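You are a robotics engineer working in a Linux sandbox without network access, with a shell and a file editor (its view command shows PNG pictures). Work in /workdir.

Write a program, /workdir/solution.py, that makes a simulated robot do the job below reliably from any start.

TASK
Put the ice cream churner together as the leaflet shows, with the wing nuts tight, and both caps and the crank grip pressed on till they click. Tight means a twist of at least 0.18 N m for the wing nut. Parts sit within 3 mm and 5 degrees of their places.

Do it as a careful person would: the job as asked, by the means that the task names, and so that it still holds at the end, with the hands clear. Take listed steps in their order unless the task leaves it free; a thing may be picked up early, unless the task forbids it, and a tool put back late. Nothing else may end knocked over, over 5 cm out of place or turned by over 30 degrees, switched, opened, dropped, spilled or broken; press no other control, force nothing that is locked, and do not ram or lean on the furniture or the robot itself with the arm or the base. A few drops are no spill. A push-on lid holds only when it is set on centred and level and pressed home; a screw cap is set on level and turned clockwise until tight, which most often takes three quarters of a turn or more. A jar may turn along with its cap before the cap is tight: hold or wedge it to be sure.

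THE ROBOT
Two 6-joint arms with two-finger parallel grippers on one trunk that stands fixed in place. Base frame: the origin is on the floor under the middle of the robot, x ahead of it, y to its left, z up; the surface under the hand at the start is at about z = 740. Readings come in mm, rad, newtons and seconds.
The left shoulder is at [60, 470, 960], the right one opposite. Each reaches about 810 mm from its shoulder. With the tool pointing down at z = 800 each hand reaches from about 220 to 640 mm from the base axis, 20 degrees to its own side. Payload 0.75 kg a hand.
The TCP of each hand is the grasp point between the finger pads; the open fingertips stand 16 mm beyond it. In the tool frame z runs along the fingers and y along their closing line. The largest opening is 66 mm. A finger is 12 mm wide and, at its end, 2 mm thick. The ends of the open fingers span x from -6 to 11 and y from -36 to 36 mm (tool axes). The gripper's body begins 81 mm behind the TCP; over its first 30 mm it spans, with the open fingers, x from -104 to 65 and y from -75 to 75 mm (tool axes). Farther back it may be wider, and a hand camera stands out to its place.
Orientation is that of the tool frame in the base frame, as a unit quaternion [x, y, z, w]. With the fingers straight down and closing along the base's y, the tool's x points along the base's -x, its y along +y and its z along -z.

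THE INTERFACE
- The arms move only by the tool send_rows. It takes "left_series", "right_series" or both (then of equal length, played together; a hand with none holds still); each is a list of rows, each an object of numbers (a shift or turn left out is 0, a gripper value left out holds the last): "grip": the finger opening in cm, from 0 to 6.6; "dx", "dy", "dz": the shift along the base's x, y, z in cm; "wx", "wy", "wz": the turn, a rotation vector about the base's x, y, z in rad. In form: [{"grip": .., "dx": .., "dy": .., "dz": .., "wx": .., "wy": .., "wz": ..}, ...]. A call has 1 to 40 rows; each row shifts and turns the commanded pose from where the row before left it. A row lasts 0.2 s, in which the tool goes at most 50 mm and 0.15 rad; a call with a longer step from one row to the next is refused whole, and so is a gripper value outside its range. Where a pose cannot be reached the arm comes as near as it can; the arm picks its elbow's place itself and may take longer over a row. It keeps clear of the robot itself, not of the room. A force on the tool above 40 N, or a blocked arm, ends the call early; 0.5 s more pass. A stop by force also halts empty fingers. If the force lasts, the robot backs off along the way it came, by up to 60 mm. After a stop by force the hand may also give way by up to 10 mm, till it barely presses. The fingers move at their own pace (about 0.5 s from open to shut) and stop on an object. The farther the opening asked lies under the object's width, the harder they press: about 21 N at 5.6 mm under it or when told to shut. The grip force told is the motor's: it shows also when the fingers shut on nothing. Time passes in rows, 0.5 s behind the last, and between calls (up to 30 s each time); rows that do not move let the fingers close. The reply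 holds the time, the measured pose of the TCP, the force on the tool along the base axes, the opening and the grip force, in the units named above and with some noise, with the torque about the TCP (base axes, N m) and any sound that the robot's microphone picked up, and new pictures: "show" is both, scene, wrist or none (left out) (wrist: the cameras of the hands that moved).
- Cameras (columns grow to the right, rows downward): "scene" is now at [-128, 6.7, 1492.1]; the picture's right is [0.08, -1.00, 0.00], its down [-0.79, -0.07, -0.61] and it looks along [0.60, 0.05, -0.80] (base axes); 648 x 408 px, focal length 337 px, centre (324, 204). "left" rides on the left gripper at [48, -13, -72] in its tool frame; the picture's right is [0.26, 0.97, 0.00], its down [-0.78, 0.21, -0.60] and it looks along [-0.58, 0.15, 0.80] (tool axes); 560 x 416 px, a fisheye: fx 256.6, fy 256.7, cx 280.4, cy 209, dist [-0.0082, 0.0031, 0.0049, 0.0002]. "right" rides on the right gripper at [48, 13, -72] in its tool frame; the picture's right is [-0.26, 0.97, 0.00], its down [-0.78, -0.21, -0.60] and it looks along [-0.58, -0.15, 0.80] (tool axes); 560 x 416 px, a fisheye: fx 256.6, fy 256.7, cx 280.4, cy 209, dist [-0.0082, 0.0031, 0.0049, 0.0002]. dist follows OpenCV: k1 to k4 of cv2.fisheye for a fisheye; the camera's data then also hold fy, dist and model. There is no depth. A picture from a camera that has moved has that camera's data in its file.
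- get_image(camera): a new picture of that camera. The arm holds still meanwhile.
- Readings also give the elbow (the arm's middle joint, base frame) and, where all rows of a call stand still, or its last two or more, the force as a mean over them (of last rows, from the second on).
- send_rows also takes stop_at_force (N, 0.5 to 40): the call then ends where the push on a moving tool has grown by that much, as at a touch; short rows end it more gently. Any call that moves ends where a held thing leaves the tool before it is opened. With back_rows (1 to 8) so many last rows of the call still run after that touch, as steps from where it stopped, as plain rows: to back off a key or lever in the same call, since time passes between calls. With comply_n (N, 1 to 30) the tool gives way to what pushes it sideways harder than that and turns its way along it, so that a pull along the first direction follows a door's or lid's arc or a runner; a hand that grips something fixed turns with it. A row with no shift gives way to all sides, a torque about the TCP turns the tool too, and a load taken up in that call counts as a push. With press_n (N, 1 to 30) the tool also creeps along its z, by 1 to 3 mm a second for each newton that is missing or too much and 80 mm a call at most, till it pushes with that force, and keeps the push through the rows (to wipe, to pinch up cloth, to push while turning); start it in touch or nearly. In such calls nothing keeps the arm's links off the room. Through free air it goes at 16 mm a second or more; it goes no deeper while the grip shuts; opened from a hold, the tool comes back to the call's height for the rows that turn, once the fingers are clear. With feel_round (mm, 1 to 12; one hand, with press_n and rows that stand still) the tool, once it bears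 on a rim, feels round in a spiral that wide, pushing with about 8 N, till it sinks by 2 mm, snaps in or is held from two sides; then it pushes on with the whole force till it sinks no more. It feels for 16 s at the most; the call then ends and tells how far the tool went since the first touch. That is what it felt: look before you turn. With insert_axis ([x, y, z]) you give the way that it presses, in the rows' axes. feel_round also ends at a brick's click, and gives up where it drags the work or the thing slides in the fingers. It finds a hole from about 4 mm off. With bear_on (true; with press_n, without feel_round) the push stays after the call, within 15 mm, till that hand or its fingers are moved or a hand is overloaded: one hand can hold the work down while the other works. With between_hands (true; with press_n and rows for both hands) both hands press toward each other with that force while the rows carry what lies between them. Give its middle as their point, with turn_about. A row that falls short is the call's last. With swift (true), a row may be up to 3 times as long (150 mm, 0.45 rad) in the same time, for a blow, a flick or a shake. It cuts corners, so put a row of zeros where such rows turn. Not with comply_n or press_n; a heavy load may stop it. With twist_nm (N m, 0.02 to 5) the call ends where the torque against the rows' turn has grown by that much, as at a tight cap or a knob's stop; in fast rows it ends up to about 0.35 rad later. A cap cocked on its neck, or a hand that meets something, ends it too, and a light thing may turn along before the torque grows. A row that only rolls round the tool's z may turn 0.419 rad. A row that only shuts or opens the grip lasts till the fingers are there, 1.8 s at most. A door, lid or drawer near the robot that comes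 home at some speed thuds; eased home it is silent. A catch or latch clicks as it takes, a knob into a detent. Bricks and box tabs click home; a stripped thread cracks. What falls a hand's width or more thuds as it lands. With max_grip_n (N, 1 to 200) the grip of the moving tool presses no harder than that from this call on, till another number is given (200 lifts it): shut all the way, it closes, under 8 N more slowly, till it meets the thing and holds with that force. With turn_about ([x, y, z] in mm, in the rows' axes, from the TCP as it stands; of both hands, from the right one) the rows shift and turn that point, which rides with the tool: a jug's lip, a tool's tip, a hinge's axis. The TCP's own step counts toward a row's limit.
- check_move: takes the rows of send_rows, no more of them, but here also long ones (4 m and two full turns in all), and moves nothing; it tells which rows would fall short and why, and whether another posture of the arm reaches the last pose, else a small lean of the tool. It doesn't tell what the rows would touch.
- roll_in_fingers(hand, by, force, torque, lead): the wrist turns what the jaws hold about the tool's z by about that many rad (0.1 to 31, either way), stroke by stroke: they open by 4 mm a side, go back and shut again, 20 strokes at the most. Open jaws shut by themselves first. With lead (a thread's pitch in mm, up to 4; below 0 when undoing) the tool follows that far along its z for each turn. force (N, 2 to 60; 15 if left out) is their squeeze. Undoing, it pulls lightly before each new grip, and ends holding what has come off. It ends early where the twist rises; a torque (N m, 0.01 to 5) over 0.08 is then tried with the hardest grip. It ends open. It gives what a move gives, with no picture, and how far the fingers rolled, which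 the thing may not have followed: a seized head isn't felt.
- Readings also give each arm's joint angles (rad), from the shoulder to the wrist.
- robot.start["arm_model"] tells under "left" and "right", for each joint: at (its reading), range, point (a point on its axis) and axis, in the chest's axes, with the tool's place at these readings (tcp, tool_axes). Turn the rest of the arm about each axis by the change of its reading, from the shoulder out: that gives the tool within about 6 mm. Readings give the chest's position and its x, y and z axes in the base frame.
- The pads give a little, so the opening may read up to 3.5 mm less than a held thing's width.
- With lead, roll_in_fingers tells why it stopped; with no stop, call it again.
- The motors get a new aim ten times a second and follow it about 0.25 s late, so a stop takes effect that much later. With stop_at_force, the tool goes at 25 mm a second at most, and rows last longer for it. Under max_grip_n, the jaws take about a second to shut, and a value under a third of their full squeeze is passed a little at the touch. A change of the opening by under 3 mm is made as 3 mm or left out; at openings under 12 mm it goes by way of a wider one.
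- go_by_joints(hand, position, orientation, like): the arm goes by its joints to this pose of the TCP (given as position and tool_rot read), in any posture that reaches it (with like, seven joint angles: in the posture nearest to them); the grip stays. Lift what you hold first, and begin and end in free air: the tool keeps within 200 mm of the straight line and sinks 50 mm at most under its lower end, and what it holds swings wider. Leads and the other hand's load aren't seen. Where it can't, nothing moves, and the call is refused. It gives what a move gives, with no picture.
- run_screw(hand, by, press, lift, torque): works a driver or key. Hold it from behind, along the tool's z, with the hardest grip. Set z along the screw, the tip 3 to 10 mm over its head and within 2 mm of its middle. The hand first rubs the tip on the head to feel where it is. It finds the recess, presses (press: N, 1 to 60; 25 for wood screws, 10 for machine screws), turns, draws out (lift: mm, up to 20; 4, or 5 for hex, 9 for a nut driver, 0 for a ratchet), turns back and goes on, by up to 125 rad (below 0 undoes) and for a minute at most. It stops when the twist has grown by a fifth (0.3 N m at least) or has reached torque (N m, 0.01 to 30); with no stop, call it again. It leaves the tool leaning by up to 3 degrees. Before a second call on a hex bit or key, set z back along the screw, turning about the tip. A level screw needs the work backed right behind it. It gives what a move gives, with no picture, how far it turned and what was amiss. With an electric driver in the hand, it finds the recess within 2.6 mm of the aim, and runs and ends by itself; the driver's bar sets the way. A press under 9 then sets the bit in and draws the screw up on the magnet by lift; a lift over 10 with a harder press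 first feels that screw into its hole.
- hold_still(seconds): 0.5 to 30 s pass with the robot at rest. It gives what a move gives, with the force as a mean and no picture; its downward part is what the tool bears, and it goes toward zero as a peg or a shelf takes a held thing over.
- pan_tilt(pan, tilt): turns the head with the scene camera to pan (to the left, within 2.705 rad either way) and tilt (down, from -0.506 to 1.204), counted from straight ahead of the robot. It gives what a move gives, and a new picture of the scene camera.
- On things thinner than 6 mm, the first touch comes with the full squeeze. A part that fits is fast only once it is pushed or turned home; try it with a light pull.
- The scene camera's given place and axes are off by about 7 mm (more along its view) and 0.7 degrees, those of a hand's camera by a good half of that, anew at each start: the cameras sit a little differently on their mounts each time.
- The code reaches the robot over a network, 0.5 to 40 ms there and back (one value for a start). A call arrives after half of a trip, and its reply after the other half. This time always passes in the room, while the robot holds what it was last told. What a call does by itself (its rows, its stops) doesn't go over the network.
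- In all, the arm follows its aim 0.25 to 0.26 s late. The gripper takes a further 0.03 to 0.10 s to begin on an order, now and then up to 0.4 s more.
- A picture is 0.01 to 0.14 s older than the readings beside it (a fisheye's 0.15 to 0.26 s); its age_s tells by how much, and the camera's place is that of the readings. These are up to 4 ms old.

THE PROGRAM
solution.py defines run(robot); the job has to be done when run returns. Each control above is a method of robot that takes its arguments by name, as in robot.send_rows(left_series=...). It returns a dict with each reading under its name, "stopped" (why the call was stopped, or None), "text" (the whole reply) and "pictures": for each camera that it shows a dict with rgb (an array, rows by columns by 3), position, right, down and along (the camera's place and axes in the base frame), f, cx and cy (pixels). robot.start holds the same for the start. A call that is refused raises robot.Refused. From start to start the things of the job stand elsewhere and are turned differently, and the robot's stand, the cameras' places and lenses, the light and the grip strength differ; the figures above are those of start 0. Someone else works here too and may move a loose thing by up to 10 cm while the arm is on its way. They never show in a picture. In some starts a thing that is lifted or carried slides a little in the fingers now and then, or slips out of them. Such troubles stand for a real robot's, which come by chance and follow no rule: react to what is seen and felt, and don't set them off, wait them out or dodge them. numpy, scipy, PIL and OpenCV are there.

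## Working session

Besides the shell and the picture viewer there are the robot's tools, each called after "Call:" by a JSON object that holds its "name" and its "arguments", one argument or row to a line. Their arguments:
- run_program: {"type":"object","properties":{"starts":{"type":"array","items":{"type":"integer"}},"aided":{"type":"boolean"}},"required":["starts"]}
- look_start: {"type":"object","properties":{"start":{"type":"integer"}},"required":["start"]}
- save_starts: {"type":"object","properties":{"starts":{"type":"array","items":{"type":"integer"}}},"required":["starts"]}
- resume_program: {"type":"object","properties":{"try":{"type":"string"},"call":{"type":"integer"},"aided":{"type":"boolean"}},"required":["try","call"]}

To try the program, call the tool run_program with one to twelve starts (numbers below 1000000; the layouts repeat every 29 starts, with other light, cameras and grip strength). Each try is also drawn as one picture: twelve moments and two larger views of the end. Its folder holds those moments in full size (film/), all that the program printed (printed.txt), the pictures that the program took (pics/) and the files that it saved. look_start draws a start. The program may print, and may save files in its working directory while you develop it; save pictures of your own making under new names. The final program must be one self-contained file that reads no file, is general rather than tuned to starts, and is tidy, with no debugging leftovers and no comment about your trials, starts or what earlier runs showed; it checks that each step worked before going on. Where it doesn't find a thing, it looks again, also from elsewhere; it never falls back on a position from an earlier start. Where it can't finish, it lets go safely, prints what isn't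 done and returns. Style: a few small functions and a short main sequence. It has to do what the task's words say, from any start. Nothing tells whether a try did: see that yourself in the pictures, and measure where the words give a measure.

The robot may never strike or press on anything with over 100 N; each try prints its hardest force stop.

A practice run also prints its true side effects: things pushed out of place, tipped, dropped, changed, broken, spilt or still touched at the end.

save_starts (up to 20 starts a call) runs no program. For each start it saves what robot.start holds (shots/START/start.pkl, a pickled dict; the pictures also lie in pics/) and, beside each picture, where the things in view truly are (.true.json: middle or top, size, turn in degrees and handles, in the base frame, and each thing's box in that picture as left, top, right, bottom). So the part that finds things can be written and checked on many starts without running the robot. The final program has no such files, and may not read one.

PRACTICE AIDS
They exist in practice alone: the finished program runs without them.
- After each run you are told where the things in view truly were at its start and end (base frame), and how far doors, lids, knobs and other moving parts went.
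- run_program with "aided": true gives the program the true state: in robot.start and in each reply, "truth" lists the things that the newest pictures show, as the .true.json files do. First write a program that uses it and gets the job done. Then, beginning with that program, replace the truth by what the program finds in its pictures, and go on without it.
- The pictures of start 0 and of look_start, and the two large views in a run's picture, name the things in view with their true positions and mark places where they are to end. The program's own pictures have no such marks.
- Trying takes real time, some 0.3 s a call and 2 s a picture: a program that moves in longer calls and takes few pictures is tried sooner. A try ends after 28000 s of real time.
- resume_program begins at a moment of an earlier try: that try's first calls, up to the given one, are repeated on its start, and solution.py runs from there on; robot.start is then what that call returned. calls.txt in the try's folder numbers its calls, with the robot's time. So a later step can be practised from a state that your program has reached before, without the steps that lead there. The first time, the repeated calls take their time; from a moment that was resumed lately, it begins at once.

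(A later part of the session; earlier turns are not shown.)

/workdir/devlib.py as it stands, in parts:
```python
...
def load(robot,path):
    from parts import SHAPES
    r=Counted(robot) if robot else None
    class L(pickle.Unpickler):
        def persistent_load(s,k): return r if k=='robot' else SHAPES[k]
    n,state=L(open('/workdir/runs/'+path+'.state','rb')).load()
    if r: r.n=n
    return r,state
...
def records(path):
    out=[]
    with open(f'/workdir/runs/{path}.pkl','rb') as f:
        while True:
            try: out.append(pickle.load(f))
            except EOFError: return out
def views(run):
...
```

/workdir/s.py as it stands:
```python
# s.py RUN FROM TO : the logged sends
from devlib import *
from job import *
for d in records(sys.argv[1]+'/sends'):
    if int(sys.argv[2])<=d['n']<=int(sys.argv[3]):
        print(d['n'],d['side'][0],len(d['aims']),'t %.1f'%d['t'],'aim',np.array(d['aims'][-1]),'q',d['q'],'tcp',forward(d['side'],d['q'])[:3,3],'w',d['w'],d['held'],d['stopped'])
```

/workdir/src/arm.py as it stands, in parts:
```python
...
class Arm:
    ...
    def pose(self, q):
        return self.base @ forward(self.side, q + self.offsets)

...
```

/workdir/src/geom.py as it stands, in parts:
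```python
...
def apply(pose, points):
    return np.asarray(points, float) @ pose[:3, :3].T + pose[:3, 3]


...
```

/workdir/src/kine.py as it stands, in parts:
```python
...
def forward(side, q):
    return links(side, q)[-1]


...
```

View /workdir/tmp/a.png

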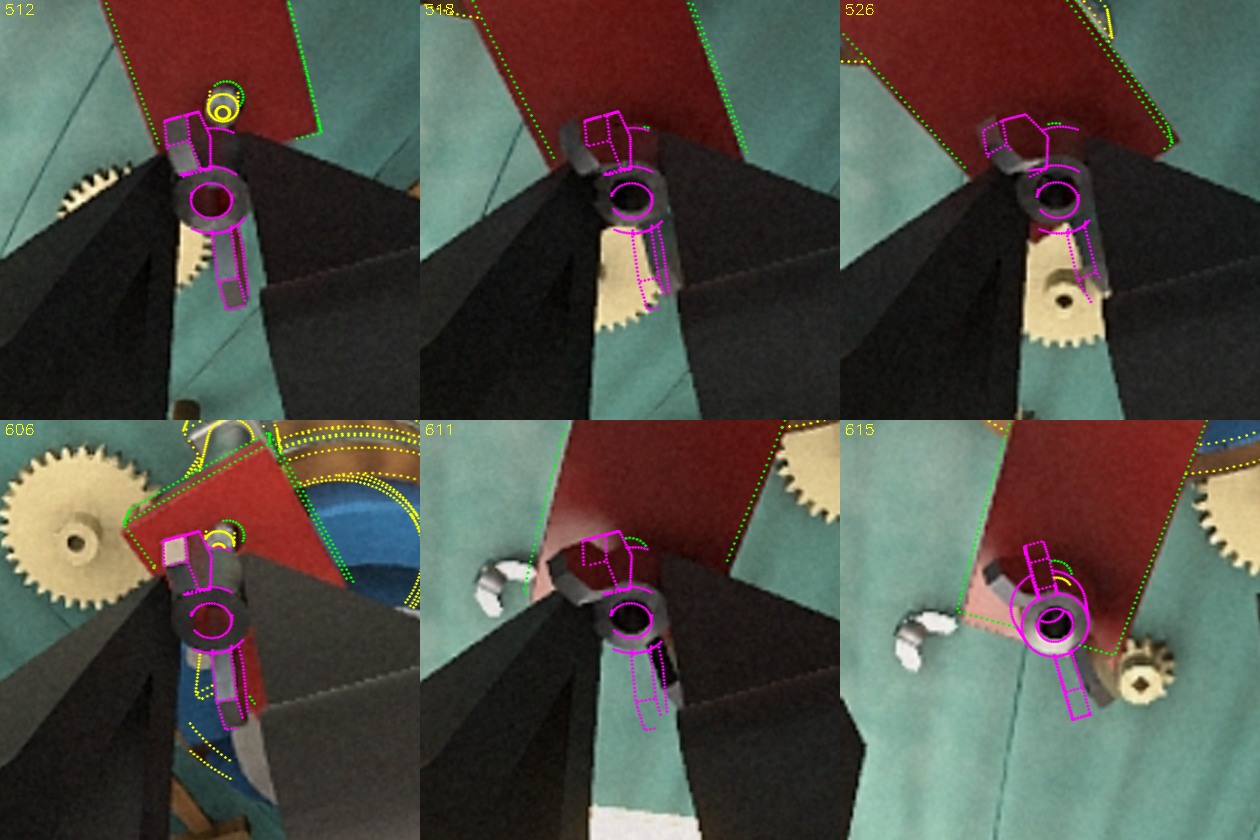

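```bash
cd /workdir && export OMP_NUM_THREADS=1 OPENBLAS_NUM_THREADS=1 && PAD=60 SIZE=520 python3 v.py 037_start2 lid 321 370 377; grep -v "^  hold\|^  sink\|^  over\|^  push\|^saved\|^real" runs/037_start9/printed.txt | cut -c1-220 | head -220
```

```text
things [('tub', 0.43), ('pack', 0.52), ('pack', 0.52), ('pack', 0.44), ('pack', 0.49), ('large gear', 0.53), ('lid', 0.53), ('bridge', 0.63), ('can', 0.4), ('dasher', 0.42), ('small gear', 0.47), ('rest', 0.61), ('grip',
site [310. -40.] -0.62 ['pack', 'grip', 'nut']
carry 39 pack right 28.34 [286.79 -25.73 789.5 ]
  see 42 pack 0.6 [-0.08 -1.13 -1.01 -0.04  0.08  0.11]
  shut 21.3 21 [-0.51  0.07  0.46] 33.0
  see 57 pack 0.58 [ 0.6   0.29 -0.37 -0.04  0.02 -0.38]
site [310. -40.] -0.62 ['grip', 'nut']
carry 57 grip right 30.44 [ 263.81 -112.05  749.5 ]
  see 60 grip 0.03 [ 0.4   0.55  0.    0.   -0.    0.04]
  see 60 grip 0.3 [-23.54   0.05   0.01  -0.     0.01  -6.82]
Trying again: the grip is not where it was. @ 60
  churner 0.46 [   0.78    0.04   -0.29   -0.04   -0.01 -179.55] 4
stock [('pack', 0.48), ('pack', 0.47), ('pack', 0.45), ('pack', 0.53), ('large gear', 0.59), ('lid', 0.53), ('bridge', 0.68), ('can', 0.43), ('dasher', 0.4), ('small gear', 0.53), ('rest', 0.56), ('grip', 0.06), ('black 
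  found grip 0.63 [324.43 -33.46 749.5 ] 1.57
  found white cap 0.55 [ 262.92 -274.33  748.  ] 0.0
site [310. -40.] 2.53 ['nut', 'grip']
carry 97 grip left 31.67 [324.43 -33.46 749.5 ]
  see 101 grip 0.71 [ 0.18 -1.02 -0.17 -0.01  0.   -0.24]
  shut 17.4 19 [ 0.46 -0.58  1.26] 32.9
  see 118 grip 0.68 [ 2.14 -0.94 -0.51 -0.02  0.01  0.02]
site [310. -40.] 2.53 ['nut']
carry 118 nut right 34.76 [ 263.5  -189.61  747.78]
  see 122 nut 0.68 [-0.52  1.39  0.11 -0.14 -0.14  0.05]
  shut 33.3 34 [0.51 0.94 0.57] 6.8
  see 140 nut 0.39 [ 1.15 -0.04 -0.92  0.36  0.89 -2.84]
site [310. -40.] 2.53 []
drag 10 1 0.14
  see 144 tub 0.51 [-0.43 -1.44 -0.76  0.02  0.04 -0.38]
  shut 7.2 9 [ 0.3  -0.81 -0.55] 33.0
  dragged [ 9.47 -6.98 -2.37 -0.01 -0.   -0.03]
  see 154 tub 0.53 [ 2.33 -1.76 -0.41 -0.06  0.05 -1.71]
site [324.22 -50.45] 2.47 []
carry 154 pack right 0.23 [ 484.97 -555.52  789.16]
  see 157 pack 0.59 [ 0.31  0.34 -0.13 -0.03  0.03 -0.05]
  shut 21.3 21 [ 0.01 -0.34 -1.19] 32.7
  churner 0.53 [-0.4  -0.5  -0.13  0.   -0.01 -0.09] 1
  see 170 tub 0.52 [-0.1   0.02 -0.41  0.   -0.01 -0.  ]
  home [ 0.29 -0.73  0.34 -0.61  0.21  0.05]
  churner 0.45 [ 0.62  0.26  0.16  0.   -0.    0.38] 2
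  see 183 pack 0.64 [ 0.44 -0.17 -0.05 -0.01  0.04 -0.06]
carry 183 pack left 0.28 [498.89 379.18 789.5 ]
  see 187 pack 0.62 [ 0.67  1.38 -0.3   0.05  0.14  0.76]
  shut 21.3 21 [ 0.22 -0.53 -0.13] 33.0
  churner 0.54 [-1.4  -0.02  0.07 -0.01  0.   -0.35] 1
  see 199 tub 0.51 [-0.15  0.45  0.36 -0.04  0.05 -0.1 ]
  home [-1.02 -0.46  0.16  0.19  0.54  0.04]
  churner 0.5 [-0.31 -0.35  0.17 -0.02  0.01 -0.27] 1
  see 211 pack 0.71 [ 0.42  0.12  0.84 -0.03  0.04  0.27]
carry 211 pack left 0.76 [447.1  156.35 789.5 ]
  see 215 pack 0.58 [ 1.06  0.17  0.32  0.07 -0.01 -0.29]
  shut 21.6 21 [-0.11 -0.1   1.23] 33.0
  churner 0.54 [ 1.77  0.97  0.14  0.01 -0.01  0.28] 1
  see 226 tub 0.51 [-0.06  0.14  0.48  0.05 -0.02 -0.01]
  home [-0.74 -0.28  0.56  0.23  0.27 -0.37]
  churner 0.5 [-0.24 -1.01  0.21 -0.01 -0.01 -0.33] 1
  see 238 pack 0.7 [-0.1   0.25  1.22  0.01 -0.03 -0.18]
carry 238 pack right 9.67 [595.36 -35.76 789.5 ]
  see 243 pack 0.69 [-0.44  0.17 -0.72  0.01  0.05  0.8 ]
  shut 22.8 21 [-0.28  0.61  0.99] 33.3
  see 264 pack 0.65 [-0.29 -0.78 -0.44 -0.03  0.01  0.45]
carry 264 pack right 0.29 [ 349.21 -561.09  789.04]
  see 268 pack 0.59 [ 0.16 -0.6   0.01 -0.03  0.01 -0.56]
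  shut 21.6 21 [-0.39  0.88  0.04] 32.3
  churner 0.47 [-1.28 -0.71 -0.15  0.01  0.01  0.4 ] 2
  see 279 tub 0.47 [ 0.01  0.09 -0.17  0.02 -0.01  0.11]
  home [ 0.9  -0.22  1.58 -0.52  0.34  0.06]
  churner 0.36 [ 0.86  0.03 -0.1   0.01 -0.    0.13] 2
  see 293 pack 0.66 [1.06 0.72 0.18 0.   0.01 0.19]
carry 293 can left 0.37 [340.19 399.07 797.5 ]
  see 297 can 0.35 [ 1.99 -0.96  0.12  0.01  0.01 -0.  ]
  see 297 can 0.36 [ 1.85 -1.08  0.01  0.02  0.01 -0.  ]
Trying again: the can is not where it was. @ 297
  churner 0.46 [ 0.17  0.89 -0.18 -0.02 -0.   -0.1 ] 4
stock [('large gear', 0.62), ('lid', 0.55), ('bridge', 0.56), ('can', 0.38), ('dasher', 0.4), ('small gear', 0.52), ('rest', 0.63), ('black cap', 0.5), ('nut', 0.43), ('nut', 0.43), ('grip', 0.57), ('white cap', 0.56)]
carry 334 can left 0.37 [341.45 398.57 797.5 ]
  see 337 can 0.42 [ 0.08  0.42 -0.56 -0.02 -0.03 -0.  ]
  shut 2.4 2 [-0.24 -0.71  1.01] 32.6
  churner 0.57 [-0.72  0.3   0.14 -0.02  0.01 -0.16] 1
  see 348 tub 0.54 [-0.08  0.05  0.43 -0.04  0.04 -0.02]
  home [-0.12 -1.2  -0.2  -0.6   0.21 -0.31]
  churner 0.46 [ 0.04 -0.06  0.06  0.   -0.   -0.02] 2
  see 357 can 0.47 [ 0.33  1.06  0.13  0.02  0.03 -0.  ]
carry 357 dasher left 0.85 [578.25 129.3  826.  ]
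  see 361 dasher 0.56 [ 1.58 -0.35  0.62  0.05  0.05  0.59]
  shut 8.4 10 [ 0.33 -1.09  0.4 ] 32.6
  churner 0.51 [ 1.75  0.25  0.2  -0.02 -0.01 -0.13] 1
  see 373 can 0.54 [ 0.25 -0.07 -0.16 -0.02 -0.06  0.  ]
  home [ 2.05 -1.42  2.3  -0.49 -0.74 -0.08]
  churner 0.44 [ 1.58 -1.1   0.1  -0.   -0.   -0.  ] 2
  see 381 dasher 0.62 [ 0.35 -0.12  0.32  0.    0.01 -0.07]
carry 381 lid left 0.49 [327.62 217.28 753.  ]
  see 384 lid 0.59 [-0.   -1.07  0.6  -0.04  0.04  0.  ]
  shut 24.6 25.4 [-0.75  0.62 -0.93] 33.0
  churner 0.45 [-1.81  0.18  0.5  -0.03  0.01 -0.71] 2
  see 398 can 0.49 [-0.61  0.19  0.31 -0.04 -0.03 -0.  ]
  home [-0.46 -0.06  2.14  0.37  0.59 -0.3 ]
  churner 0.45 [-0.25  0.23  0.19 -0.02 -0.    0.66] 2
  see 411 lid 0.63 [-0.43  0.22  1.5  -0.09 -0.   -0.  ]
carry 411 bridge right 0.29 [ 479.65 -367.77  758.1 ]
  see 415 bridge 0.73 [ 1.09  0.52 -0.17 -0.36 -1.56 -0.01]
  shut 29.4 30 [0.23 0.42 1.22] 33.3
  churner 0.33 [-0.36  0.3  -0.25  0.02  0.01  0.36] 2
Trying again: the tub is not where it was. @ 430
  churner 0.46 [-0.51 -0.03 -0.37 -0.    0.01  0.02] 4
stock [('large gear', 0.61), ('bridge', 0.63), ('small gear', 0.5), ('rest', 0.63), ('black cap', 0.51), ('nut', 0.38), ('nut', 0.46), ('grip', 0.56), ('white cap', 0.53)]
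  found nut 0.48 [ 605.39 -532.97  745.11] 1.67
carry 475 bridge right 0.3 [ 480.13 -368.39  757.41]
  see 478 bridge 0.77 [ 0.16  0.31  1.28 -0.49  0.4  -0.11]
  shut 29.4 30 [ 0.28 -0.9  -0.09] 32.9
  churner 0.3 [ 0.09  0.17 -0.08  0.01  0.    0.14] 2
Trying again: the tub is not where it was. @ 491
  churner 0.43 [-0.16  0.59  0.05 -0.    0.    0.32] 4
stock [('large gear', 0.56), ('bridge', 0.65), ('small gear', 0.49), ('rest', 0.57), ('black cap', 0.55), ('nut', 0.45), ('grip', 0.54), ('white cap', 0.55), ('nut', 0.43)]
carry 536 bridge right 0.29 [ 479.38 -368.22  759.09]
  see 539 bridge 0.71 [ 1.81 -0.38 -1.16 -0.43 -1.96  0.06]
  shut 29.4 30 [ 0.45  0.6  -0.8 ] 33.0
  churner 0.33 [ 0.32 -0.35 -0.26  0.02  0.01  0.02] 2
  see 551 tub 0.36 [-0.54  0.06 -0.06 -0.06  0.06 -0.02]
Trying again: the tub is not where it was. @ 551
  churner 0.45 [-0.33 -0.56 -0.2  -0.01 -0.01 -0.32] 4
stock [('large gear', 0.6), ('bridge', 0.62), ('small gear', 0.5), ('rest', 0.63), ('black cap', 0.5), ('nut', 0.43), ('grip', 0.55), ('white cap', 0.53), ('nut', 0.46)]
carry 596 bridge right 0.3 [ 480.39 -369.49  756.81]
  see 599 bridge 0.77 [ 0.47  0.44  1.71 -0.36 -0.02 -0.04]
  shut 29.4 30 [ 0.85 -0.24  1.12] 33.1
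  churner 0.31 [ 0.26  0.55 -0.13  0.01  0.    0.26] 2
Trying again: the tub is not where it was. @ 611
  churner 0.44 [ 0.12  0.23 -0.13 -0.01 -0.01 -0.04] 4
stock [('large gear', 0.58), ('bridge', 0.6), ('small gear', 0.49), ('rest', 0.65), ('black cap', 0.5), ('nut', 0.44), ('grip', 0.56), ('white cap', 0.49), ('nut', 0.45)]
carry 656 bridge right 0.29 [ 480.25 -369.58  758.47]
  see 659 bridge 0.65 [ 1.1   0.19 -0.56 -0.15 -1.36  0.07]
  shut 29.4 30 [-0.8  -0.51  0.29] 33.0
  churner 0.35 [ 0.16  0.37 -0.16  0.01 -0.    0.31] 2
  see 671 tub 0.38 [-0.48 -0.19 -0.17 -0.07  0.05 -0.11]
Trying again: the tub is not where it was. @ 671
  churner 0.43 [ 0.01  0.21 -0.01 -0.   -0.02 -0.06] 4
stock [('large gear', 0.58), ('bridge', 0.65), ('small gear', 0.5), ('rest', 0.57), ('black cap', 0.57), ('nut', 0.45), ('grip', 0.5), ('white cap', 0.55), ('nut', 0.45)]
carry 716 bridge right 0.29 [ 478.45 -369.77  759.17]
  see 719 bridge 0.69 [ 1.61 -0.16 -1.19 -0.24 -2.11 -0.01]
  shut 29.4 30 [0.04 0.3  1.02] 32.9
  churner 0.33 [-0.14  0.04 -0.09  0.    0.02  0.16] 2
  see 731 tub 0.38 [-0.62 -0.19 -0.19 -0.06  0.09 -0.11]
  home [ 1.15 -0.02  4.64 -5.37  4.01 -0.09]
  home [ 1.6   0.26 -1.84  0.21  0.04 -0.11]
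  churner 0.38 [ 0.57 -0.41 -0.44 -0.02  0.01 -0.02] 2
  see 744 bridge 0.41 [ 0.69  0.57 -2.55  0.52 -0.71 -0.12]
carry 744 nut right 19.37 [ 554.34 -219.31  747.6 ]
  see 748 nut 0.71 [ 0.13 -0.62 -0.73 -0.36  0.04 -1.18]
  shut 33.0 34 [ 0.28 -0.04  0.61] 8.0
  see 765 nut 0.45 [ 0.44 -0.6   0.38 -0.57  1.1   0.  ]
carry 765 nut right 8.65 [ 396.05 -532.99  747.71]
  see 768 nut 0.48 [-0.13 -1.09 -0.63  2.63  3.03  2.73]
  shut 6.9 34 [0.52 0.49 2.03] 19.2
Trying again: the fingers missed the nut. @ 776
GAVE UP (dev limit)
```

View /workdir/tmp/a.png

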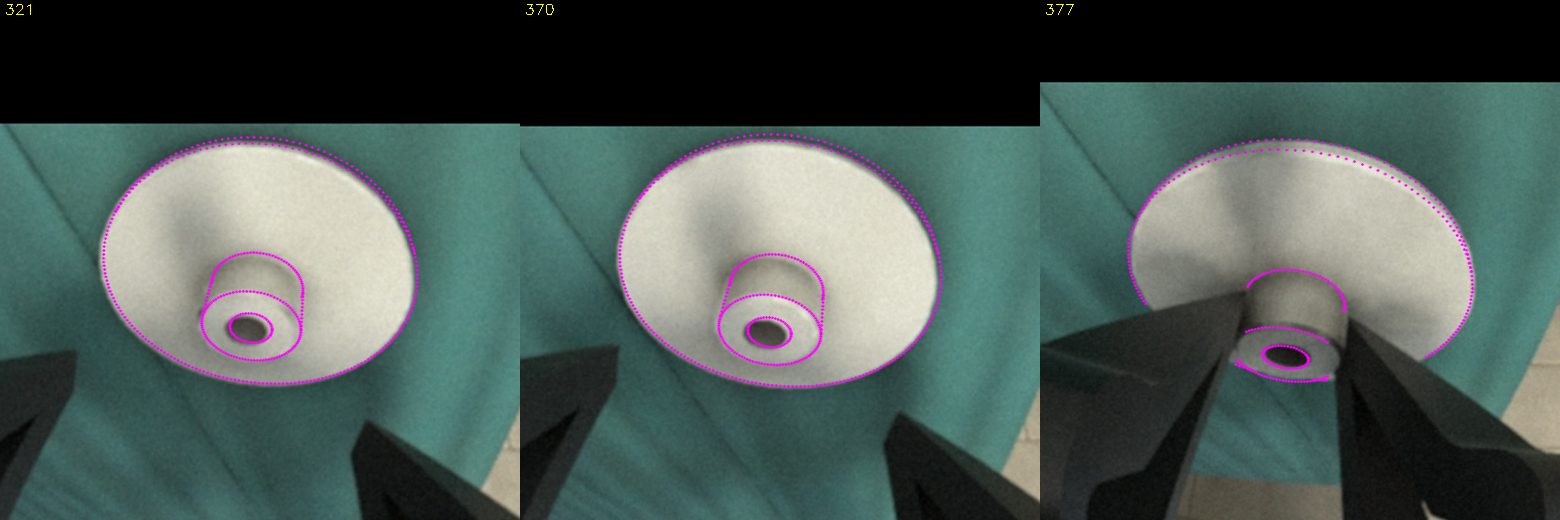

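```bash
cd /workdir && export OMP_NUM_THREADS=1 OPENBLAS_NUM_THREADS=1 && cat > c16.py <<'E'
from devlib import *
from job import *
_,b=load(None,'037_start2/s5')
arm=b.arms[0]
S={d['n']:d for d in records('037_start2/sends')}
V=views('037_start2')
for n,m in((321,range(321,328)),(370,range(370,377))):
    lid=[p for k,p in V[n].things if k=='lid'][0]
    print('lid',lid[:3,3])
    for k in m:
        if k in S:
            d=S[k]; T=arm.pose(d['q']); op=[l for l in d['text'].split('\n') if 'left_opening' in l]
            print(k,'tool',T[:3,3],'z',T[:3,2],'y',T[:3,1],'hub in tool',apply(inv(T),lid[:3,3]+Z*19),op,d['trim']*1e3)
            if len(d['aims'])==8:
                for a in d['aims']: 
                    T=arm.pose(a-arm.sag(a)); print('     ',T[:3,3],apply(inv(T),lid[:3,3]+Z*19),a)
E
python3 c16.py; grep -n "lid" runs/037_start2/printed.txt | tail -3 | cut -c1-300; python3 - <<'E'
import json
for t in json.load(open('/workdir/shots/2/pics/000_scene.true.json'))['things'] if isinstance(json.load(open('/workdir/shots/2/pics/000_scene.true.json')),dict) else json.load(open('/workdir/shots/2/pics/000_scene.true.json')):
    if 'lid' in t['name']: print(t)
E
```

```text
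lid [371.48 338.89 740.  ]
321 tool [371.2  330.37 807.67] z [ 0.25  0.43 -0.87] y [-0.87  0.49 -0.01] hub in tool [17.68  4.42 45.93] ['left_opening: 65.8'] [ -0.85   4.12 -10.37  -0.91   4.07   3.3 ]
322 tool [371.36 329.48 807.37] z [ 0.25  0.43 -0.87] y [-0.87  0.49 -0.01] hub in tool [16.82  5.11 46.03] ['left_opening: 37.7'] [ -0.85   4.12 -10.37  -0.91   4.07   3.3 ]
323 tool [371.72 330.15 787.13] z [ 0.25  0.43 -0.87] y [-0.87  0.5  -0.01] hub in tool [ 7.41  4.86 28.1 ] ['left_opening: 37.7'] [ -0.85   4.12 -10.37  -0.91   4.07   3.3 ]
324 tool [378.23 328.95 785.32] z [ 0.28  0.43 -0.86] y [-0.86  0.5  -0.03] hub in tool [ 8.81 11.64 24.98] ['left_opening: 38.4'] [ -0.85   4.12 -10.37  -0.91   4.07   3.3 ]
      [376.96 332.43 790.39] [12.1   8.77 28.88] [-0.67  0.4   2.1   0.62  0.86 -2.32]
      [376.96 332.43 790.39] [12.1   8.77 28.88] [-0.67  0.4   2.1   0.62  0.86 -2.32]
      [373.88 333.99 783.31] [ 9.04  4.81 22.71] [-0.67  0.41  2.11  0.63  0.85 -2.32]
      [371.47 335.2  778.06] [ 6.6   1.87 18.16] [-0.68  0.43  2.12  0.65  0.84 -2.33]
      [369.41 336.24 773.71] [ 4.46 -0.57 14.41] [-0.68  0.44  2.12  0.66  0.84 -2.33]
      [368.14 336.87 771.12] [ 3.13 -2.02 12.18] [-0.68  0.44  2.13  0.67  0.83 -2.34]
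      [367.29 337.3  769.4 ] [ 2.23 -2.99 10.7 ] [-0.68  0.45  2.13  0.67  0.83 -2.34]
      [366.42 337.73 767.69] [ 1.32 -3.95  9.22] [-0.68  0.45  2.13  0.67  0.83 -2.34]
325 tool [376.24 331.1  785.27] z [ 0.27  0.43 -0.86] y [-0.87  0.5  -0.02] hub in tool [ 9.39  8.62 24.72] ['left_opening: 39.1'] [ 4.14 11.62 -3.16 -7.23 -3.43  3.74]
      [374.02 335.21 785.97] [10.94  4.47 24.65] [-0.66  0.4   2.11  0.61  0.86 -2.32]
      [374.02 335.21 785.97] [10.94  4.47 24.65] [-0.66  0.4   2.11  0.61  0.86 -2.32]
      [370.85 336.84 778.96] [ 7.84  0.51 18.47] [-0.67  0.42  2.12  0.63  0.84 -2.32]
      [368.38 338.11 773.76] [ 5.38 -2.44 13.9 ] [-0.67  0.43  2.12  0.64  0.84 -2.33]
      [366.26 339.2  769.47] [ 3.22 -4.88 10.14] [-0.67  0.44  2.13  0.65  0.83 -2.33]
      [364.96 339.86 766.91] [ 1.89 -6.33  7.9 ] [-0.68  0.45  2.13  0.66  0.83 -2.34]
      [364.08 340.31 765.21] [ 0.98 -7.3   6.41] [-0.68  0.46  2.14  0.66  0.82 -2.34]
      [363.19 340.76 763.51] [ 0.06 -8.26  4.94] [-0.68  0.46  2.14  0.67  0.82 -2.34]
327 tool [377.12 330.88 786.02] z [ 0.27  0.43 -0.86] y [-0.87  0.5  -0.03] hub in tool [10.06  9.59 25.15] ['left_opening: 49.0'] [  6.76  19.12   1.87  -7.26 -10.93  -0.16]
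lid [366.28 342.88 740.61]
370 tool [364.2  339.13 800.85] z [ 0.23  0.43 -0.87] y [-0.88  0.48  0.01] hub in tool [16.41 -0.22 38.07] ['left_opening: 66.0'] [  6.76  19.12   1.87  -7.26 -10.93  -0.16]
371 tool [364.15 339.31 800.94] z [ 0.23  0.43 -0.87] y [-0.88  0.48  0.01] hub in tool [16.58 -0.38 38.08] ['left_opening: 37.0'] [  6.76  19.12   1.87  -7.26 -10.93  -0.16]
372 tool [363.93 339.15 778.05] z [ 0.23  0.43 -0.87] y [-0.87  0.49  0.01] hub in tool [ 5.14 -0.31 18.25] ['left_opening: 37.0'] [  6.76  19.12   1.87  -7.26 -10.93  -0.16]
373 tool [367.65 338.72 769.98] z [ 0.25  0.43 -0.87] y [-0.88  0.48 -0.01] hub in tool [ 2.51  3.3  10.46] ['left_opening: 37.3'] [  6.76  19.12   1.87  -7.26 -10.93  -0.16]
      [367.06 341.34 782.32] [ 9.87  1.74 20.45] [-0.66  0.4   2.14  0.62  0.84 -2.33]
      [367.06 341.34 782.32] [ 9.87  1.74 20.45] [-0.66  0.4   2.14  0.62  0.84 -2.33]
      [363.8  343.04 775.44] [ 6.79 -2.25 14.33] [-0.66  0.42  2.15  0.64  0.83 -2.34]
      [361.26 344.36 770.33] [ 4.33 -5.22  9.81] [-0.67  0.43  2.16  0.65  0.82 -2.35]
      [359.09 345.48 766.12] [ 2.18 -7.68  6.09] [-0.67  0.44  2.16  0.66  0.81 -2.35]
      [357.76 346.17 763.61] [ 0.85 -9.15  3.87] [-0.67  0.45  2.16  0.67  0.81 -2.35]
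      [356.86 346.63 761.95] [ -0.06 -10.12   2.4 ] [-0.67  0.45  2.17  0.67  0.8  -2.36]
      [355.95 347.1  760.29] [ -0.98 -11.09   0.94] [-0.68  0.46  2.17  0.68  0.8  -2.36]
374 tool [365.81 340.59 770.05] z [ 0.24  0.43 -0.87] y [-0.88  0.48 -0.  ] hub in tool [ 3.22  0.71 10.17] ['left_opening: 37.0'] [ 4.93 14.92  5.61 -6.63 -6.75  5.09]
      [365.93 342.05 783.44] [10.62  0.33 21.34] [-0.66  0.39  2.14  0.62  0.84 -2.33]
      [365.93 342.05 783.44] [10.62  0.33 21.34] [-0.66  0.39  2.14  0.62  0.84 -2.33]
      [362.71 343.75 776.58] [ 7.5  -3.62 15.24] [-0.67  0.41  2.15  0.64  0.83 -2.34]
      [360.2  345.07 771.5 ] [ 5.01 -6.56 10.73] [-0.67  0.42  2.16  0.65  0.82 -2.34]
      [358.05 346.2  767.31] [ 2.83 -8.98  7.01] [-0.67  0.44  2.17  0.66  0.81 -2.35]
      [356.74 346.88 764.81] [  1.49 -10.43   4.8 ] [-0.68  0.44  2.17  0.67  0.81 -2.35]
      [355.85 347.35 763.15] [  0.57 -11.39   3.33] [-0.68  0.45  2.17  0.67  0.81 -2.35]
      [354.95 347.82 761.5 ] [ -0.36 -12.35   1.87] [-0.68  0.45  2.17  0.68  0.81 -2.35]
375 tool [365.52 341.   770.35] z [ 0.24  0.43 -0.87] y [-0.87  0.48  0.  ] hub in tool [ 3.59  0.23 10.32] ['left_opening: 24.6'] [ 2.52 11.96  6.63 -4.48 -3.65  7.14]
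376 tool [363.82 339.23 790.64] z [ 0.23  0.43 -0.87] y [-0.88  0.48  0.01] hub in tool [11.22 -0.55 29.26] ['left_opening: 24.6'] [ 2.52 11.96  6.63 -4.48 -3.65  7.14]
159:carry 367 lid left 0.83 [366.28 342.88 753.61]
160:  see 370 lid 0.52 [ 1.3   0.89  0.08 -0.04  0.02 -0.  ]
177:  see 398 lid 0.6 [-0.27  0.33  0.67 -0.09  0.02  0.  ]
{'name': 'churn lid', 'centre': [366.0, 335.0, 753.0], 'size': [88.0, 88.0, 26.0], 'yaw': -100.0, 'tilt': 0, 'foot_top_z': [740.0, 766.0], 'box': [177, 254, 211, 283]}
```

```bash
cd /workdir && export OMP_NUM_THREADS=1 OPENBLAS_NUM_THREADS=1 && sed -n '/saved s7/,$p' runs/037_start1/printed.txt | cut -c1-330 | head -120; python3 - <<'E'
from devlib import *
from job import *
for d in records('037_start1/sends'):
    if d['stopped'] and 'reach' in d['stopped']:
        print(d['n'],np.array(d['aims'])[[0,-1]],d['q0'],d['q'],forward(d['side'],d['q'])[:3,3]); print(d['text'][:500])
E
```

```text
saved s7 call 384
real 927 s
carry 384 nut right 8.69 [ 445.65 -370.12  745.88]
  see 388 nut 0.7 [-0.1  -0.28  1.24  0.03 -0.16  0.28]
  shut 33.3 34 [0.51 0.71 1.49] 6.0
  hold 397 0.68 [-0.25 -1.18 -0.64  1.12  0.73 -0.45] 33.3
  hold 399 0.64 [ 0.25  0.08  1.15  1.46 -0.27 -0.22] 33.3
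  see 407 nut 0.55 [-1.72 -1.89  0.15  0.97  0.08 -1.41]
carry 407 nut right 0.56 [ 294.8  -459.59  750.15]
  see 410 nut 0.57 [ 0.37 -0.16  0.34 -0.96  0.69 -0.22]
  shut 12.8 14 [ 0.19  0.   -0.56] 28.2
  hold 416 0.61 [ 0.12  0.23 -1.15 -0.3  -0.78 -0.09] 12.8
  hold 418 0.63 [-0.06  0.11  0.29 -0.21  0.19  0.05] 12.8
  hold 420 0.63 [-0.05 -0.21 -0.39  0.04  0.37  0.18] 12.8
  hold 422 0.72 [ 0.13 -0.14 -0.16 -0.11 -0.4  -0.04] 12.8
  churner 0.41 [ 0.81 -0.44 -0.16 -0.01 -0.01 -0.22] 2
  see 422 bridge 0.35 [-0.34  0.68 -0.65 -0.54  0.46  0.28]
Trying again: the bridge is not where it was. @ 422
  churner 0.4 [ 0.09  0.69  0.18  0.01 -0.02 -0.16] 4
stock [('large gear', 0.47), ('small gear', 0.62), ('rest', 0.68), ('grip', 0.52), ('white cap', 0.55), ('black cap', 0.61), ('nut', 0.58), ('nut', 0.64)]
carry 467 nut right 0.54 [ 291.91 -459.46  749.63]
  see 470 nut 0.58 [ 0.86  0.08  0.07  0.02  0.17 -0.37]
  shut 12.8 14 [ 0.86  0.16 -0.4 ] 27.9
  hold 477 0.59 [ 0.25  0.15 -0.73  0.69 -0.68  0.11] 12.8
  hold 480 0.58 [ 0.38 -0.38  0.5  -1.26 -0.19  0.18] 12.8
  hold 482 0.68 [ 0.37  0.22  0.87  1.98  0.62 -0.1 ] 12.8
  hold 484 0.64 [-0.2   0.28 -0.57  0.56 -0.57  0.04] 12.8
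  churner 0.41 [-1.57  0.38 -0.29 -0.02  0.    0.6 ] 2
  see 484 bridge 0.38 [ 0.86  1.11  0.07 -1.39  1.06 -0.63]
Trying again: the bridge is not where it was. @ 484
  churner 0.42 [ 1.44 -0.85  0.    0.   -0.01 -0.26] 4
stock [('large gear', 0.5), ('small gear', 0.62), ('rest', 0.71), ('grip', 0.56), ('white cap', 0.6), ('black cap', 0.59), ('nut', 0.56), ('nut', 0.72)]
carry 530 nut right 0.59 [ 291.32 -459.7   748.59]
  see 533 nut 0.6 [ 1.25  0.42  0.54  0.24  0.67 -1.56]
  shut 12.8 14 [-0.09  0.11  0.31] 28.6
  hold 539 0.61 [-0.89 -0.2   0.24 -0.61 -0.33  0.37] 12.8
  hold 541 0.66 [-0.    0.09  0.14  0.11  0.06 -0.19] 12.8
  hold 543 0.69 [-0.02 -0.16 -0.11 -0.35  0.13  0.06] 12.8
  hold 545 0.61 [ 0.06  0.02 -0.07  0.12 -0.29  0.01] 12.8
  churner 0.45 [ 0.02  0.03  0.16 -0.02  0.03  0.01] 2
  see 545 bridge 0.43 [-0.42  0.73  0.16 -0.2   0.99 -0.12]
Trying again: out of reach. @ 546
  churner 0.41 [ 0.08 -0.08  0.06 -0.    0.01 -0.3 ] 4
stock [('large gear', 0.44), ('small gear', 0.62), ('rest', 0.67), ('grip', 0.56), ('white cap', 0.62), ('black cap', 0.59), ('nut', 0.57), ('nut', 0.69)]
carry 592 nut right 0.62 [ 292.96 -460.42  748.82]
  see 595 nut 0.57 [ 0.91  0.68  0.68  0.5   0.79 -0.19]
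  shut 12.8 14 [ 0.35 -0.39  1.11] 28.3
  hold 602 0.58 [-0.37 -0.5  -0.34 -0.54 -0.16 -0.06] 12.8
  hold 604 0.67 [-0.    0.05  0.1  -0.2  -0.08 -0.05] 12.8
  hold 606 0.67 [-0.06 -0.06 -0.08 -0.1   0.26  0.06] 12.8
  hold 608 0.6 [-0.07 -0.09 -0.01 -0.2   0.11  0.12] 12.8
  churner 0.48 [ 0.04 -0.46 -0.29  0.   -0.01  0.47] 2
  see 608 bridge 0.41 [ 0.96 -0.07 -0.67 -0.47  0.39 -0.29]
Trying again: out of reach. @ 609
  churner 0.42 [-0.22  0.91  0.53  0.03 -0.01 -0.27] 4
stock [('large gear', 0.52), ('small gear', 0.58), ('rest', 0.7), ('grip', 0.54), ('white cap', 0.55), ('black cap', 0.62), ('nut', 0.6), ('nut', 0.6)]
carry 655 nut right 0.55 [ 294.39 -460.34  749.19]
  see 658 nut 0.58 [ 0.58  0.21  0.46  0.44  0.25 -1.08]
  shut 13.0 14 [ 0.84 -0.08 -0.63] 28.2
  hold 664 0.6 [-0.17 -0.66 -0.14 -1.   -0.64  0.03] 13.0
  hold 666 0.58 [ 0.13  0.42 -2.81  1.27 -0.97 -5.75] 12.2
  hold 668 0.6 [-0.09  0.08  0.12  0.08  0.7  -0.05] 12.2
  hold 670 0.57 [ 0.14  0.18 -0.06  0.59 -0.85  0.03] 12.2
  churner 0.46 [-0.1  -1.01 -0.02 -0.01 -0.    0.22] 2
  see 670 bridge 0.45 [-0.09 -0.48 -1.08 -1.72  0.12  0.33]
Trying again: out of reach. @ 671
  churner 0.44 [ 0.3   0.54  0.32 -0.01 -0.03 -0.45] 4
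stock [('large gear', 0.47), ('small gear', 0.63), ('rest', 0.71), ('grip', 0.54), ('white cap', 0.59), ('black cap', 0.6), ('nut', 0.56), ('nut', 0.74)]
carry 717 nut right 0.56 [ 293.58 -460.3   748.72]
  see 720 nut 0.6 [ 0.83  0.35  0.71  0.4   0.35 -0.93]
  shut 13.0 14 [-0.37  0.8  -0.59] 27.7
  hold 726 0.57 [ 0.19  0.35 -0.77  0.95 -0.36 -0.33] 13.0
  hold 729 0.58 [ 0.74 -0.36  1.23 -0.31 -0.34 -0.15] 13.0
  hold 731 0.65 [ 0.24  0.03 -1.88  2.22  0.49 -2.03] 12.5
  hold 733 0.6 [-0.44  0.25 -0.76  0.33 -0.18 -0.13] 12.5
  churner 0.42 [-0.83  0.41 -0.11 -0.01  0.01  0.41] 2
  see 733 bridge 0.43 [-0.59  1.35  1.79 -0.03  0.55 -0.32]
  over 12 [-0.21 -0.21 11.14  0.07  0.03 -0.05]
  hold 738 0.6 [-0.27  0.39 -0.51  2.73  0.22  3.81] 12.2
  started [ 1.32 -1.44  3.07]
  over 12 [ 0.1   1.98 12.33  0.23 -0.08 -0.05]
  hold 746 0.59 [-0.39  0.54 -1.85  1.53  2.84  2.15] 11.6
  started [1.23 1.78 7.48]
  over 12 [-0.12  0.3  13.31  0.09 -0.1   0.1 ]
Trying again: stopped in row 7 (right hand): the held thing left the tool; the commanded pose is now the measured one. @ 753
  churner 0.41 [-0.9   0.2   0.13  0.    0.   -0.39] 4
stock [('large gear', 0.47), ('small gear', 0.61), ('rest', 0.7), ('grip', 0.54), ('white cap', 0.6), ('black cap', 0.59), ('nut', 0.24), ('nut', 0.68)]
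carry 794 nut right 40.45 [ 399.08 -293.29  746.65]
  see 797 nut 0.51 [ 0.77  0.03 -0.72 -0.92 -0.5   0.43]
  shut 13.3 20 [-0.07  0.8   1.01] 6.7
Trying again: the fingers missed the nut. @ 803
carry 806 nut right 40.44 [ 399.94 -293.27  746.1 ]
  see 809 nut 0.56 [ 0.07 -4.83  0.29  0.1  -0.49  0.94]
  shut 12.5 20 [ 0.61 -0.34  0.88] 5.6
Trying again: the fingers missed the nut. @ 814
GAVE UP (dev limit)
```

```bash
cd /workdir && export OMP_NUM_THREADS=1 OPENBLAS_NUM_THREADS=1 && python3 s.py 037_start1 543 548; python3 s.py 037_start1 662 672;python3 s.py 037_start1 731 754; sed -n '544,548p' runs/037_start1/calls.txt | cut -c1-600; grep -n -i "reach" runs/037_start1/calls.txt | head
```

```text
543 r 1 t 1329.0 aim [ 0.91  0.34  1.47 -0.05  1.28  2.21] q [ 0.92  0.36  1.48 -0.05  1.27  2.22] tcp [ 343.69 -113.74  941.7 ] w [ 3.8   4.8   0.9  -0.09  0.1   0.01] nut None
544 r 6 t 1330.9 aim [ 0.87  0.55  1.11 -0.05  1.42  2.17] q [ 0.88  0.57  1.13 -0.05  1.41  2.17] tcp [396.91 -78.61 943.19] w [ 4.9   6.3   0.7  -0.03  0.07  0.02] nut None
545 r 1 t 1331.6 aim [ 0.87  0.55  1.11 -0.05  1.42  2.17] q [ 0.88  0.57  1.13 -0.05  1.41  2.17] tcp [396.59 -78.85 941.99] w [ 4.3   5.    1.3  -0.02  0.13  0.  ] nut None
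547 r 5 t 1335.9 aim [ 0.88  0.54  1.05 -0.05  1.51  3.05] q [ 0.88  0.54  1.03 -0.05  1.51  3.05] tcp [397.37 -78.12 985.89] w [-0.6  -1.5  -1.8   0.03 -0.14  0.07] nut None
662 r 2 t 1657.7 aim [ 0.06  0.23  2.54 -0.05  0.36 -0.11] q [ 0.07  0.23  2.54 -0.06  0.36 -0.1 ] tcp [ 298.29 -458.88  759.02] w [-0.1   0.    2.   -0.02 -0.09  0.08] None None
663 r 5 t 1659.3 aim [ 0.06  0.12  2.53 -0.05  0.47 -0.1 ] q [ 0.07  0.13  2.53 -0.06  0.47 -0.1 ] tcp [ 300.21 -459.29  784.79] w [-1.5   1.   -0.5   0.07 -0.08 -0.13] nut None
664 r 1 t 1660.0 aim [ 0.06  0.12  2.53 -0.05  0.47 -0.1 ] q [ 0.07  0.13  2.53 -0.06  0.47 -0.1 ] tcp [ 300.21 -459.31  784.79] w [-0.8   1.6  -1.3   0.04 -0.1  -0.1 ] nut None
665 r 25 t 1665.7 aim [ 0.78  0.74  0.8  -0.04  1.54  2.07] q [ 0.78  0.76  0.8  -0.04  1.54  2.06] tcp [462.31 -83.91 939.11] w [ 6.    6.3   1.9  -0.06  0.04 -0.03] nut None
666 r 1 t 1666.5 aim [ 0.78  0.74  0.8  -0.04  1.54  2.07] q [ 0.78  0.76  0.8  -0.04  1.54  2.06] tcp [462.43 -83.67 938.41] w [ 7.    7.1   2.2  -0.06  0.07 -0.04] nut None
667 r 9 t 1668.9 aim [ 0.91  0.34  1.49 -0.04  1.26  2.21] q [ 0.91  0.36  1.49 -0.04  1.26  2.19] tcp [ 346.6  -114.8   937.59] w [ 1.5   3.4  -0.4  -0.02  0.1   0.06] nut None
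668 r 1 t 1669.6 aim [ 0.91  0.34  1.49 -0.04  1.26  2.21] q [ 0.91  0.36  1.49 -0.04  1.26  2.19] tcp [ 346.6  -114.8   937.59] w [ 2.1   2.5  -0.7  -0.07  0.08  0.07] nut None
669 r 6 t 1671.5 aim [ 0.87  0.55  1.13 -0.04  1.4   2.16] q [ 0.87  0.57  1.14 -0.04  1.39  2.15] tcp [398.58 -80.34 939.61] w [-0.5  -0.6  -0.1  -0.15  0.04  0.07] nut None
670 r 1 t 1672.2 aim [ 0.87  0.55  1.13 -0.04  1.4   2.16] q [ 0.87  0.57  1.14 -0.04  1.39  2.15] tcp [398.58 -80.34 939.61] w [-0.8  -0.9  -0.4  -0.12  0.03  0.12] nut None
672 r 5 t 1676.4 aim [ 0.87  0.54  1.07 -0.03  1.47  3.06] q [ 0.87  0.55  1.06 -0.02  1.47  3.06] tcp [399.99 -76.72 976.69] w [ 2.2   3.   -0.6  -0.01 -0.06  0.05] nut None
731 r 1 t 1845.2 aim [ 0.97  0.71  0.85 -0.05  1.51 -2.19] q [ 0.97  0.73  0.86 -0.05  1.51 -2.19] tcp [379.88 -18.75 938.18] w [ 0.    0.   -0.3  -0.03  0.01 -0.04] nut None
732 r 6 t 1847.1 aim [ 0.87  0.55  1.14 -0.05  1.38 -2.29] q [ 0.87  0.57  1.15 -0.05  1.38 -2.29] tcp [399.32 -79.97 935.6 ] w [-0.9  -0.3  -1.9   0.04 -0.08  0.  ] nut None
733 r 1 t 1847.8 aim [ 0.87  0.55  1.14 -0.05  1.38 -2.29] q [ 0.87  0.57  1.15 -0.05  1.38 -2.29] tcp [399.41 -79.98 935.69] w [-0.7  -0.3  -2.1   0.04 -0.11 -0.03] nut None
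734 r 8 t 1851.8 aim [ 0.88  0.6   1.1  -0.06  1.43 -1.62] q [ 0.88  0.61  1.11 -0.06  1.42 -1.61] tcp [397.92 -77.37 928.6 ] w [-0.4   1.    2.1  -0.04  0.06 -0.1 ] nut None
735 r 8 t 1853.9 aim [ 0.88  0.6   1.1  -0.06  1.43 -1.62] q [ 0.89  0.61  1.1  -0.06  1.43 -1.61] tcp [397.4  -76.71 930.1 ] w [-0.1   1.3   2.8  -0.09  0.01 -0.06] nut None
736 r 4 t 1855.2 aim [ 0.88  0.6   1.11 -0.06  1.41 -1.61] q [ 0.88  0.61  1.12 -0.06  1.41 -1.61] tcp [397.7  -77.11 922.69] w [-0.3  -0.4  -0.3   0.07 -0.02  0.03] nut None
737 r 8 t 1857.4 aim [ 0.88  0.6   1.11 -0.06  1.41  1.53] q [ 0.88  0.62  1.12 -0.06  1.41  1.52] tcp [398.92 -78.08 922.52] w [-2.7  -5.5  -2.7   0.02 -0.06  0.14] nut None
738 r 1 t 1858.1 aim [ 0.88  0.6   1.11 -0.06  1.41  1.53] q [ 0.88  0.62  1.12 -0.06  1.41  1.53] tcp [399.01 -78.   922.52] w [-0.5  -2.3  -0.9  -0.1  -0.03  0.14] nut None
739 r 8 t 1860.4 aim [ 0.88  0.6   1.11 -0.06  1.41 -1.61] q [ 0.88  0.62  1.11 -0.06  1.41 -1.59] tcp [398.19 -77.29 923.5 ] w [ 1.5   2.9   5.6  -0.08  0.04 -0.15] nut None
740 r 8 t 1862.5 aim [ 0.87  0.57  1.15 -0.03  1.38 -1.57] q [ 0.87  0.59  1.15 -0.03  1.38 -1.56] tcp [397.32 -78.9  924.1 ] w [-1.2  -1.9  -1.7   0.05 -0.11 -0.11] nut None
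741 r 8 t 1864.6 aim [ 0.87  0.57  1.15 -0.03  1.37 -1.56] q [ 0.87  0.59  1.15 -0.03  1.38 -1.56] tcp [397.3  -79.2  924.39] w [ 0.4   0.1  -2.3   0.01 -0.11 -0.08] nut None
742 r 8 t 1866.7 aim [ 0.87  0.56  1.15 -0.03  1.37 -1.56] q [ 0.87  0.58  1.16 -0.03  1.37 -1.55] tcp [396.69 -79.41 925.69] w [ 2.    2.   -6.   -0.09  0.03 -0.1 ] nut None
743 r 8 t 1868.8 aim [ 0.87  0.56  1.14 -0.02  1.38 -1.56] q [ 0.88  0.58  1.15 -0.03  1.37 -1.55] tcp [397.29 -75.34 931.69] w [ 5.4   7.2   1.7  -0.1   0.03 -0.07] nut None
744 r 4 t 1870.2 aim [ 0.87  0.55  1.16 -0.03  1.35 -1.56] q [ 0.87  0.58  1.16 -0.03  1.35 -1.55] tcp [397.69 -75.52 928.59] w [ 5.    5.7   0.6  -0.02  0.07  0.01] nut None
745 r 8 t 1872.3 aim [ 0.87  0.55  1.16 -0.03  1.35  1.58] q [ 0.87  0.58  1.16 -0.03  1.35  1.56] tcp [399.01 -76.72 928.69] w [ 1.8   2.1  -1.    0.02 -0.02  0.07] nut None
746 r 1 t 1873.0 aim [ 0.87  0.55  1.16 -0.03  1.35  1.58] q [ 0.87  0.58  1.16 -0.03  1.35  1.57] tcp [398.99 -76.72 928.69] w [ 5.1   5.9   0.6  -0.14  0.    0.1 ] nut None
747 r 8 t 1875.2 aim [ 0.87  0.55  1.16 -0.03  1.35 -1.56] q [ 0.87  0.58  1.17 -0.03  1.35 -1.55] tcp [397.72 -75.77 928.9 ] w [ 5.3   7.2   3.3  -0.12  0.05 -0.09] nut None
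748 r 8 t 1877.3 aim [ 0.85  0.57  1.12  0.03  1.4  -1.56] q [ 0.85  0.57  1.13  0.02  1.4  -1.55] tcp [398.31 -76.61 941.31] w [-0.4   1.1   1.3  -0.13  0.02 -0.1 ] nut None
749 r 8 t 1879.5 aim [ 0.84  0.57  1.12  0.03  1.4  -1.56] q [ 0.85  0.58  1.13  0.03  1.4  -1.56] tcp [398.77 -77.92 936.99] w [-1.8  -3.    0.2   0.05 -0.1  -0.09] nut None
750 r 8 t 1881.6 aim [ 0.85  0.58  1.12  0.03  1.4  -1.56] q [ 0.85  0.58  1.13  0.02  1.4  -1.55] tcp [397.9  -77.4  936.49] w [-0.5   1.4   2.4  -0.05 -0.02 -0.08] nut None
751 r 8 t 1883.7 aim [ 0.85  0.58  1.12  0.03  1.4  -1.56] q [ 0.85  0.59  1.13  0.02  1.4  -1.55] tcp [397.91 -77.46 934.  ] w [-1.7  -0.7   2.2   0.04 -0.07 -0.1 ] nut None
752 r 4 t 1885.0 aim [ 0.85  0.58  1.14  0.03  1.38 -1.55] q [ 0.85  0.59  1.14  0.02  1.38 -1.55] tcp [397.91 -77.29 926.  ] w [-2.2  -1.6   0.7   0.13 -0.05  0.01] nut None
754 r 2 t 1888.5 aim [0.84 0.59 1.14 0.03 1.38 1.02] q [0.84 0.59 1.14 0.03 1.39 1.02] tcp [400.79 -78.72 929.39] w [-2.8  -3.    0.9   0.1  -0.05  0.04] None None
544 1330.9 s send_rows
545 1331.6 s send_rows
546 1334.4 s send_rows
547 1335.9 s send_rows
548 1336.7 s go_by_joints
```

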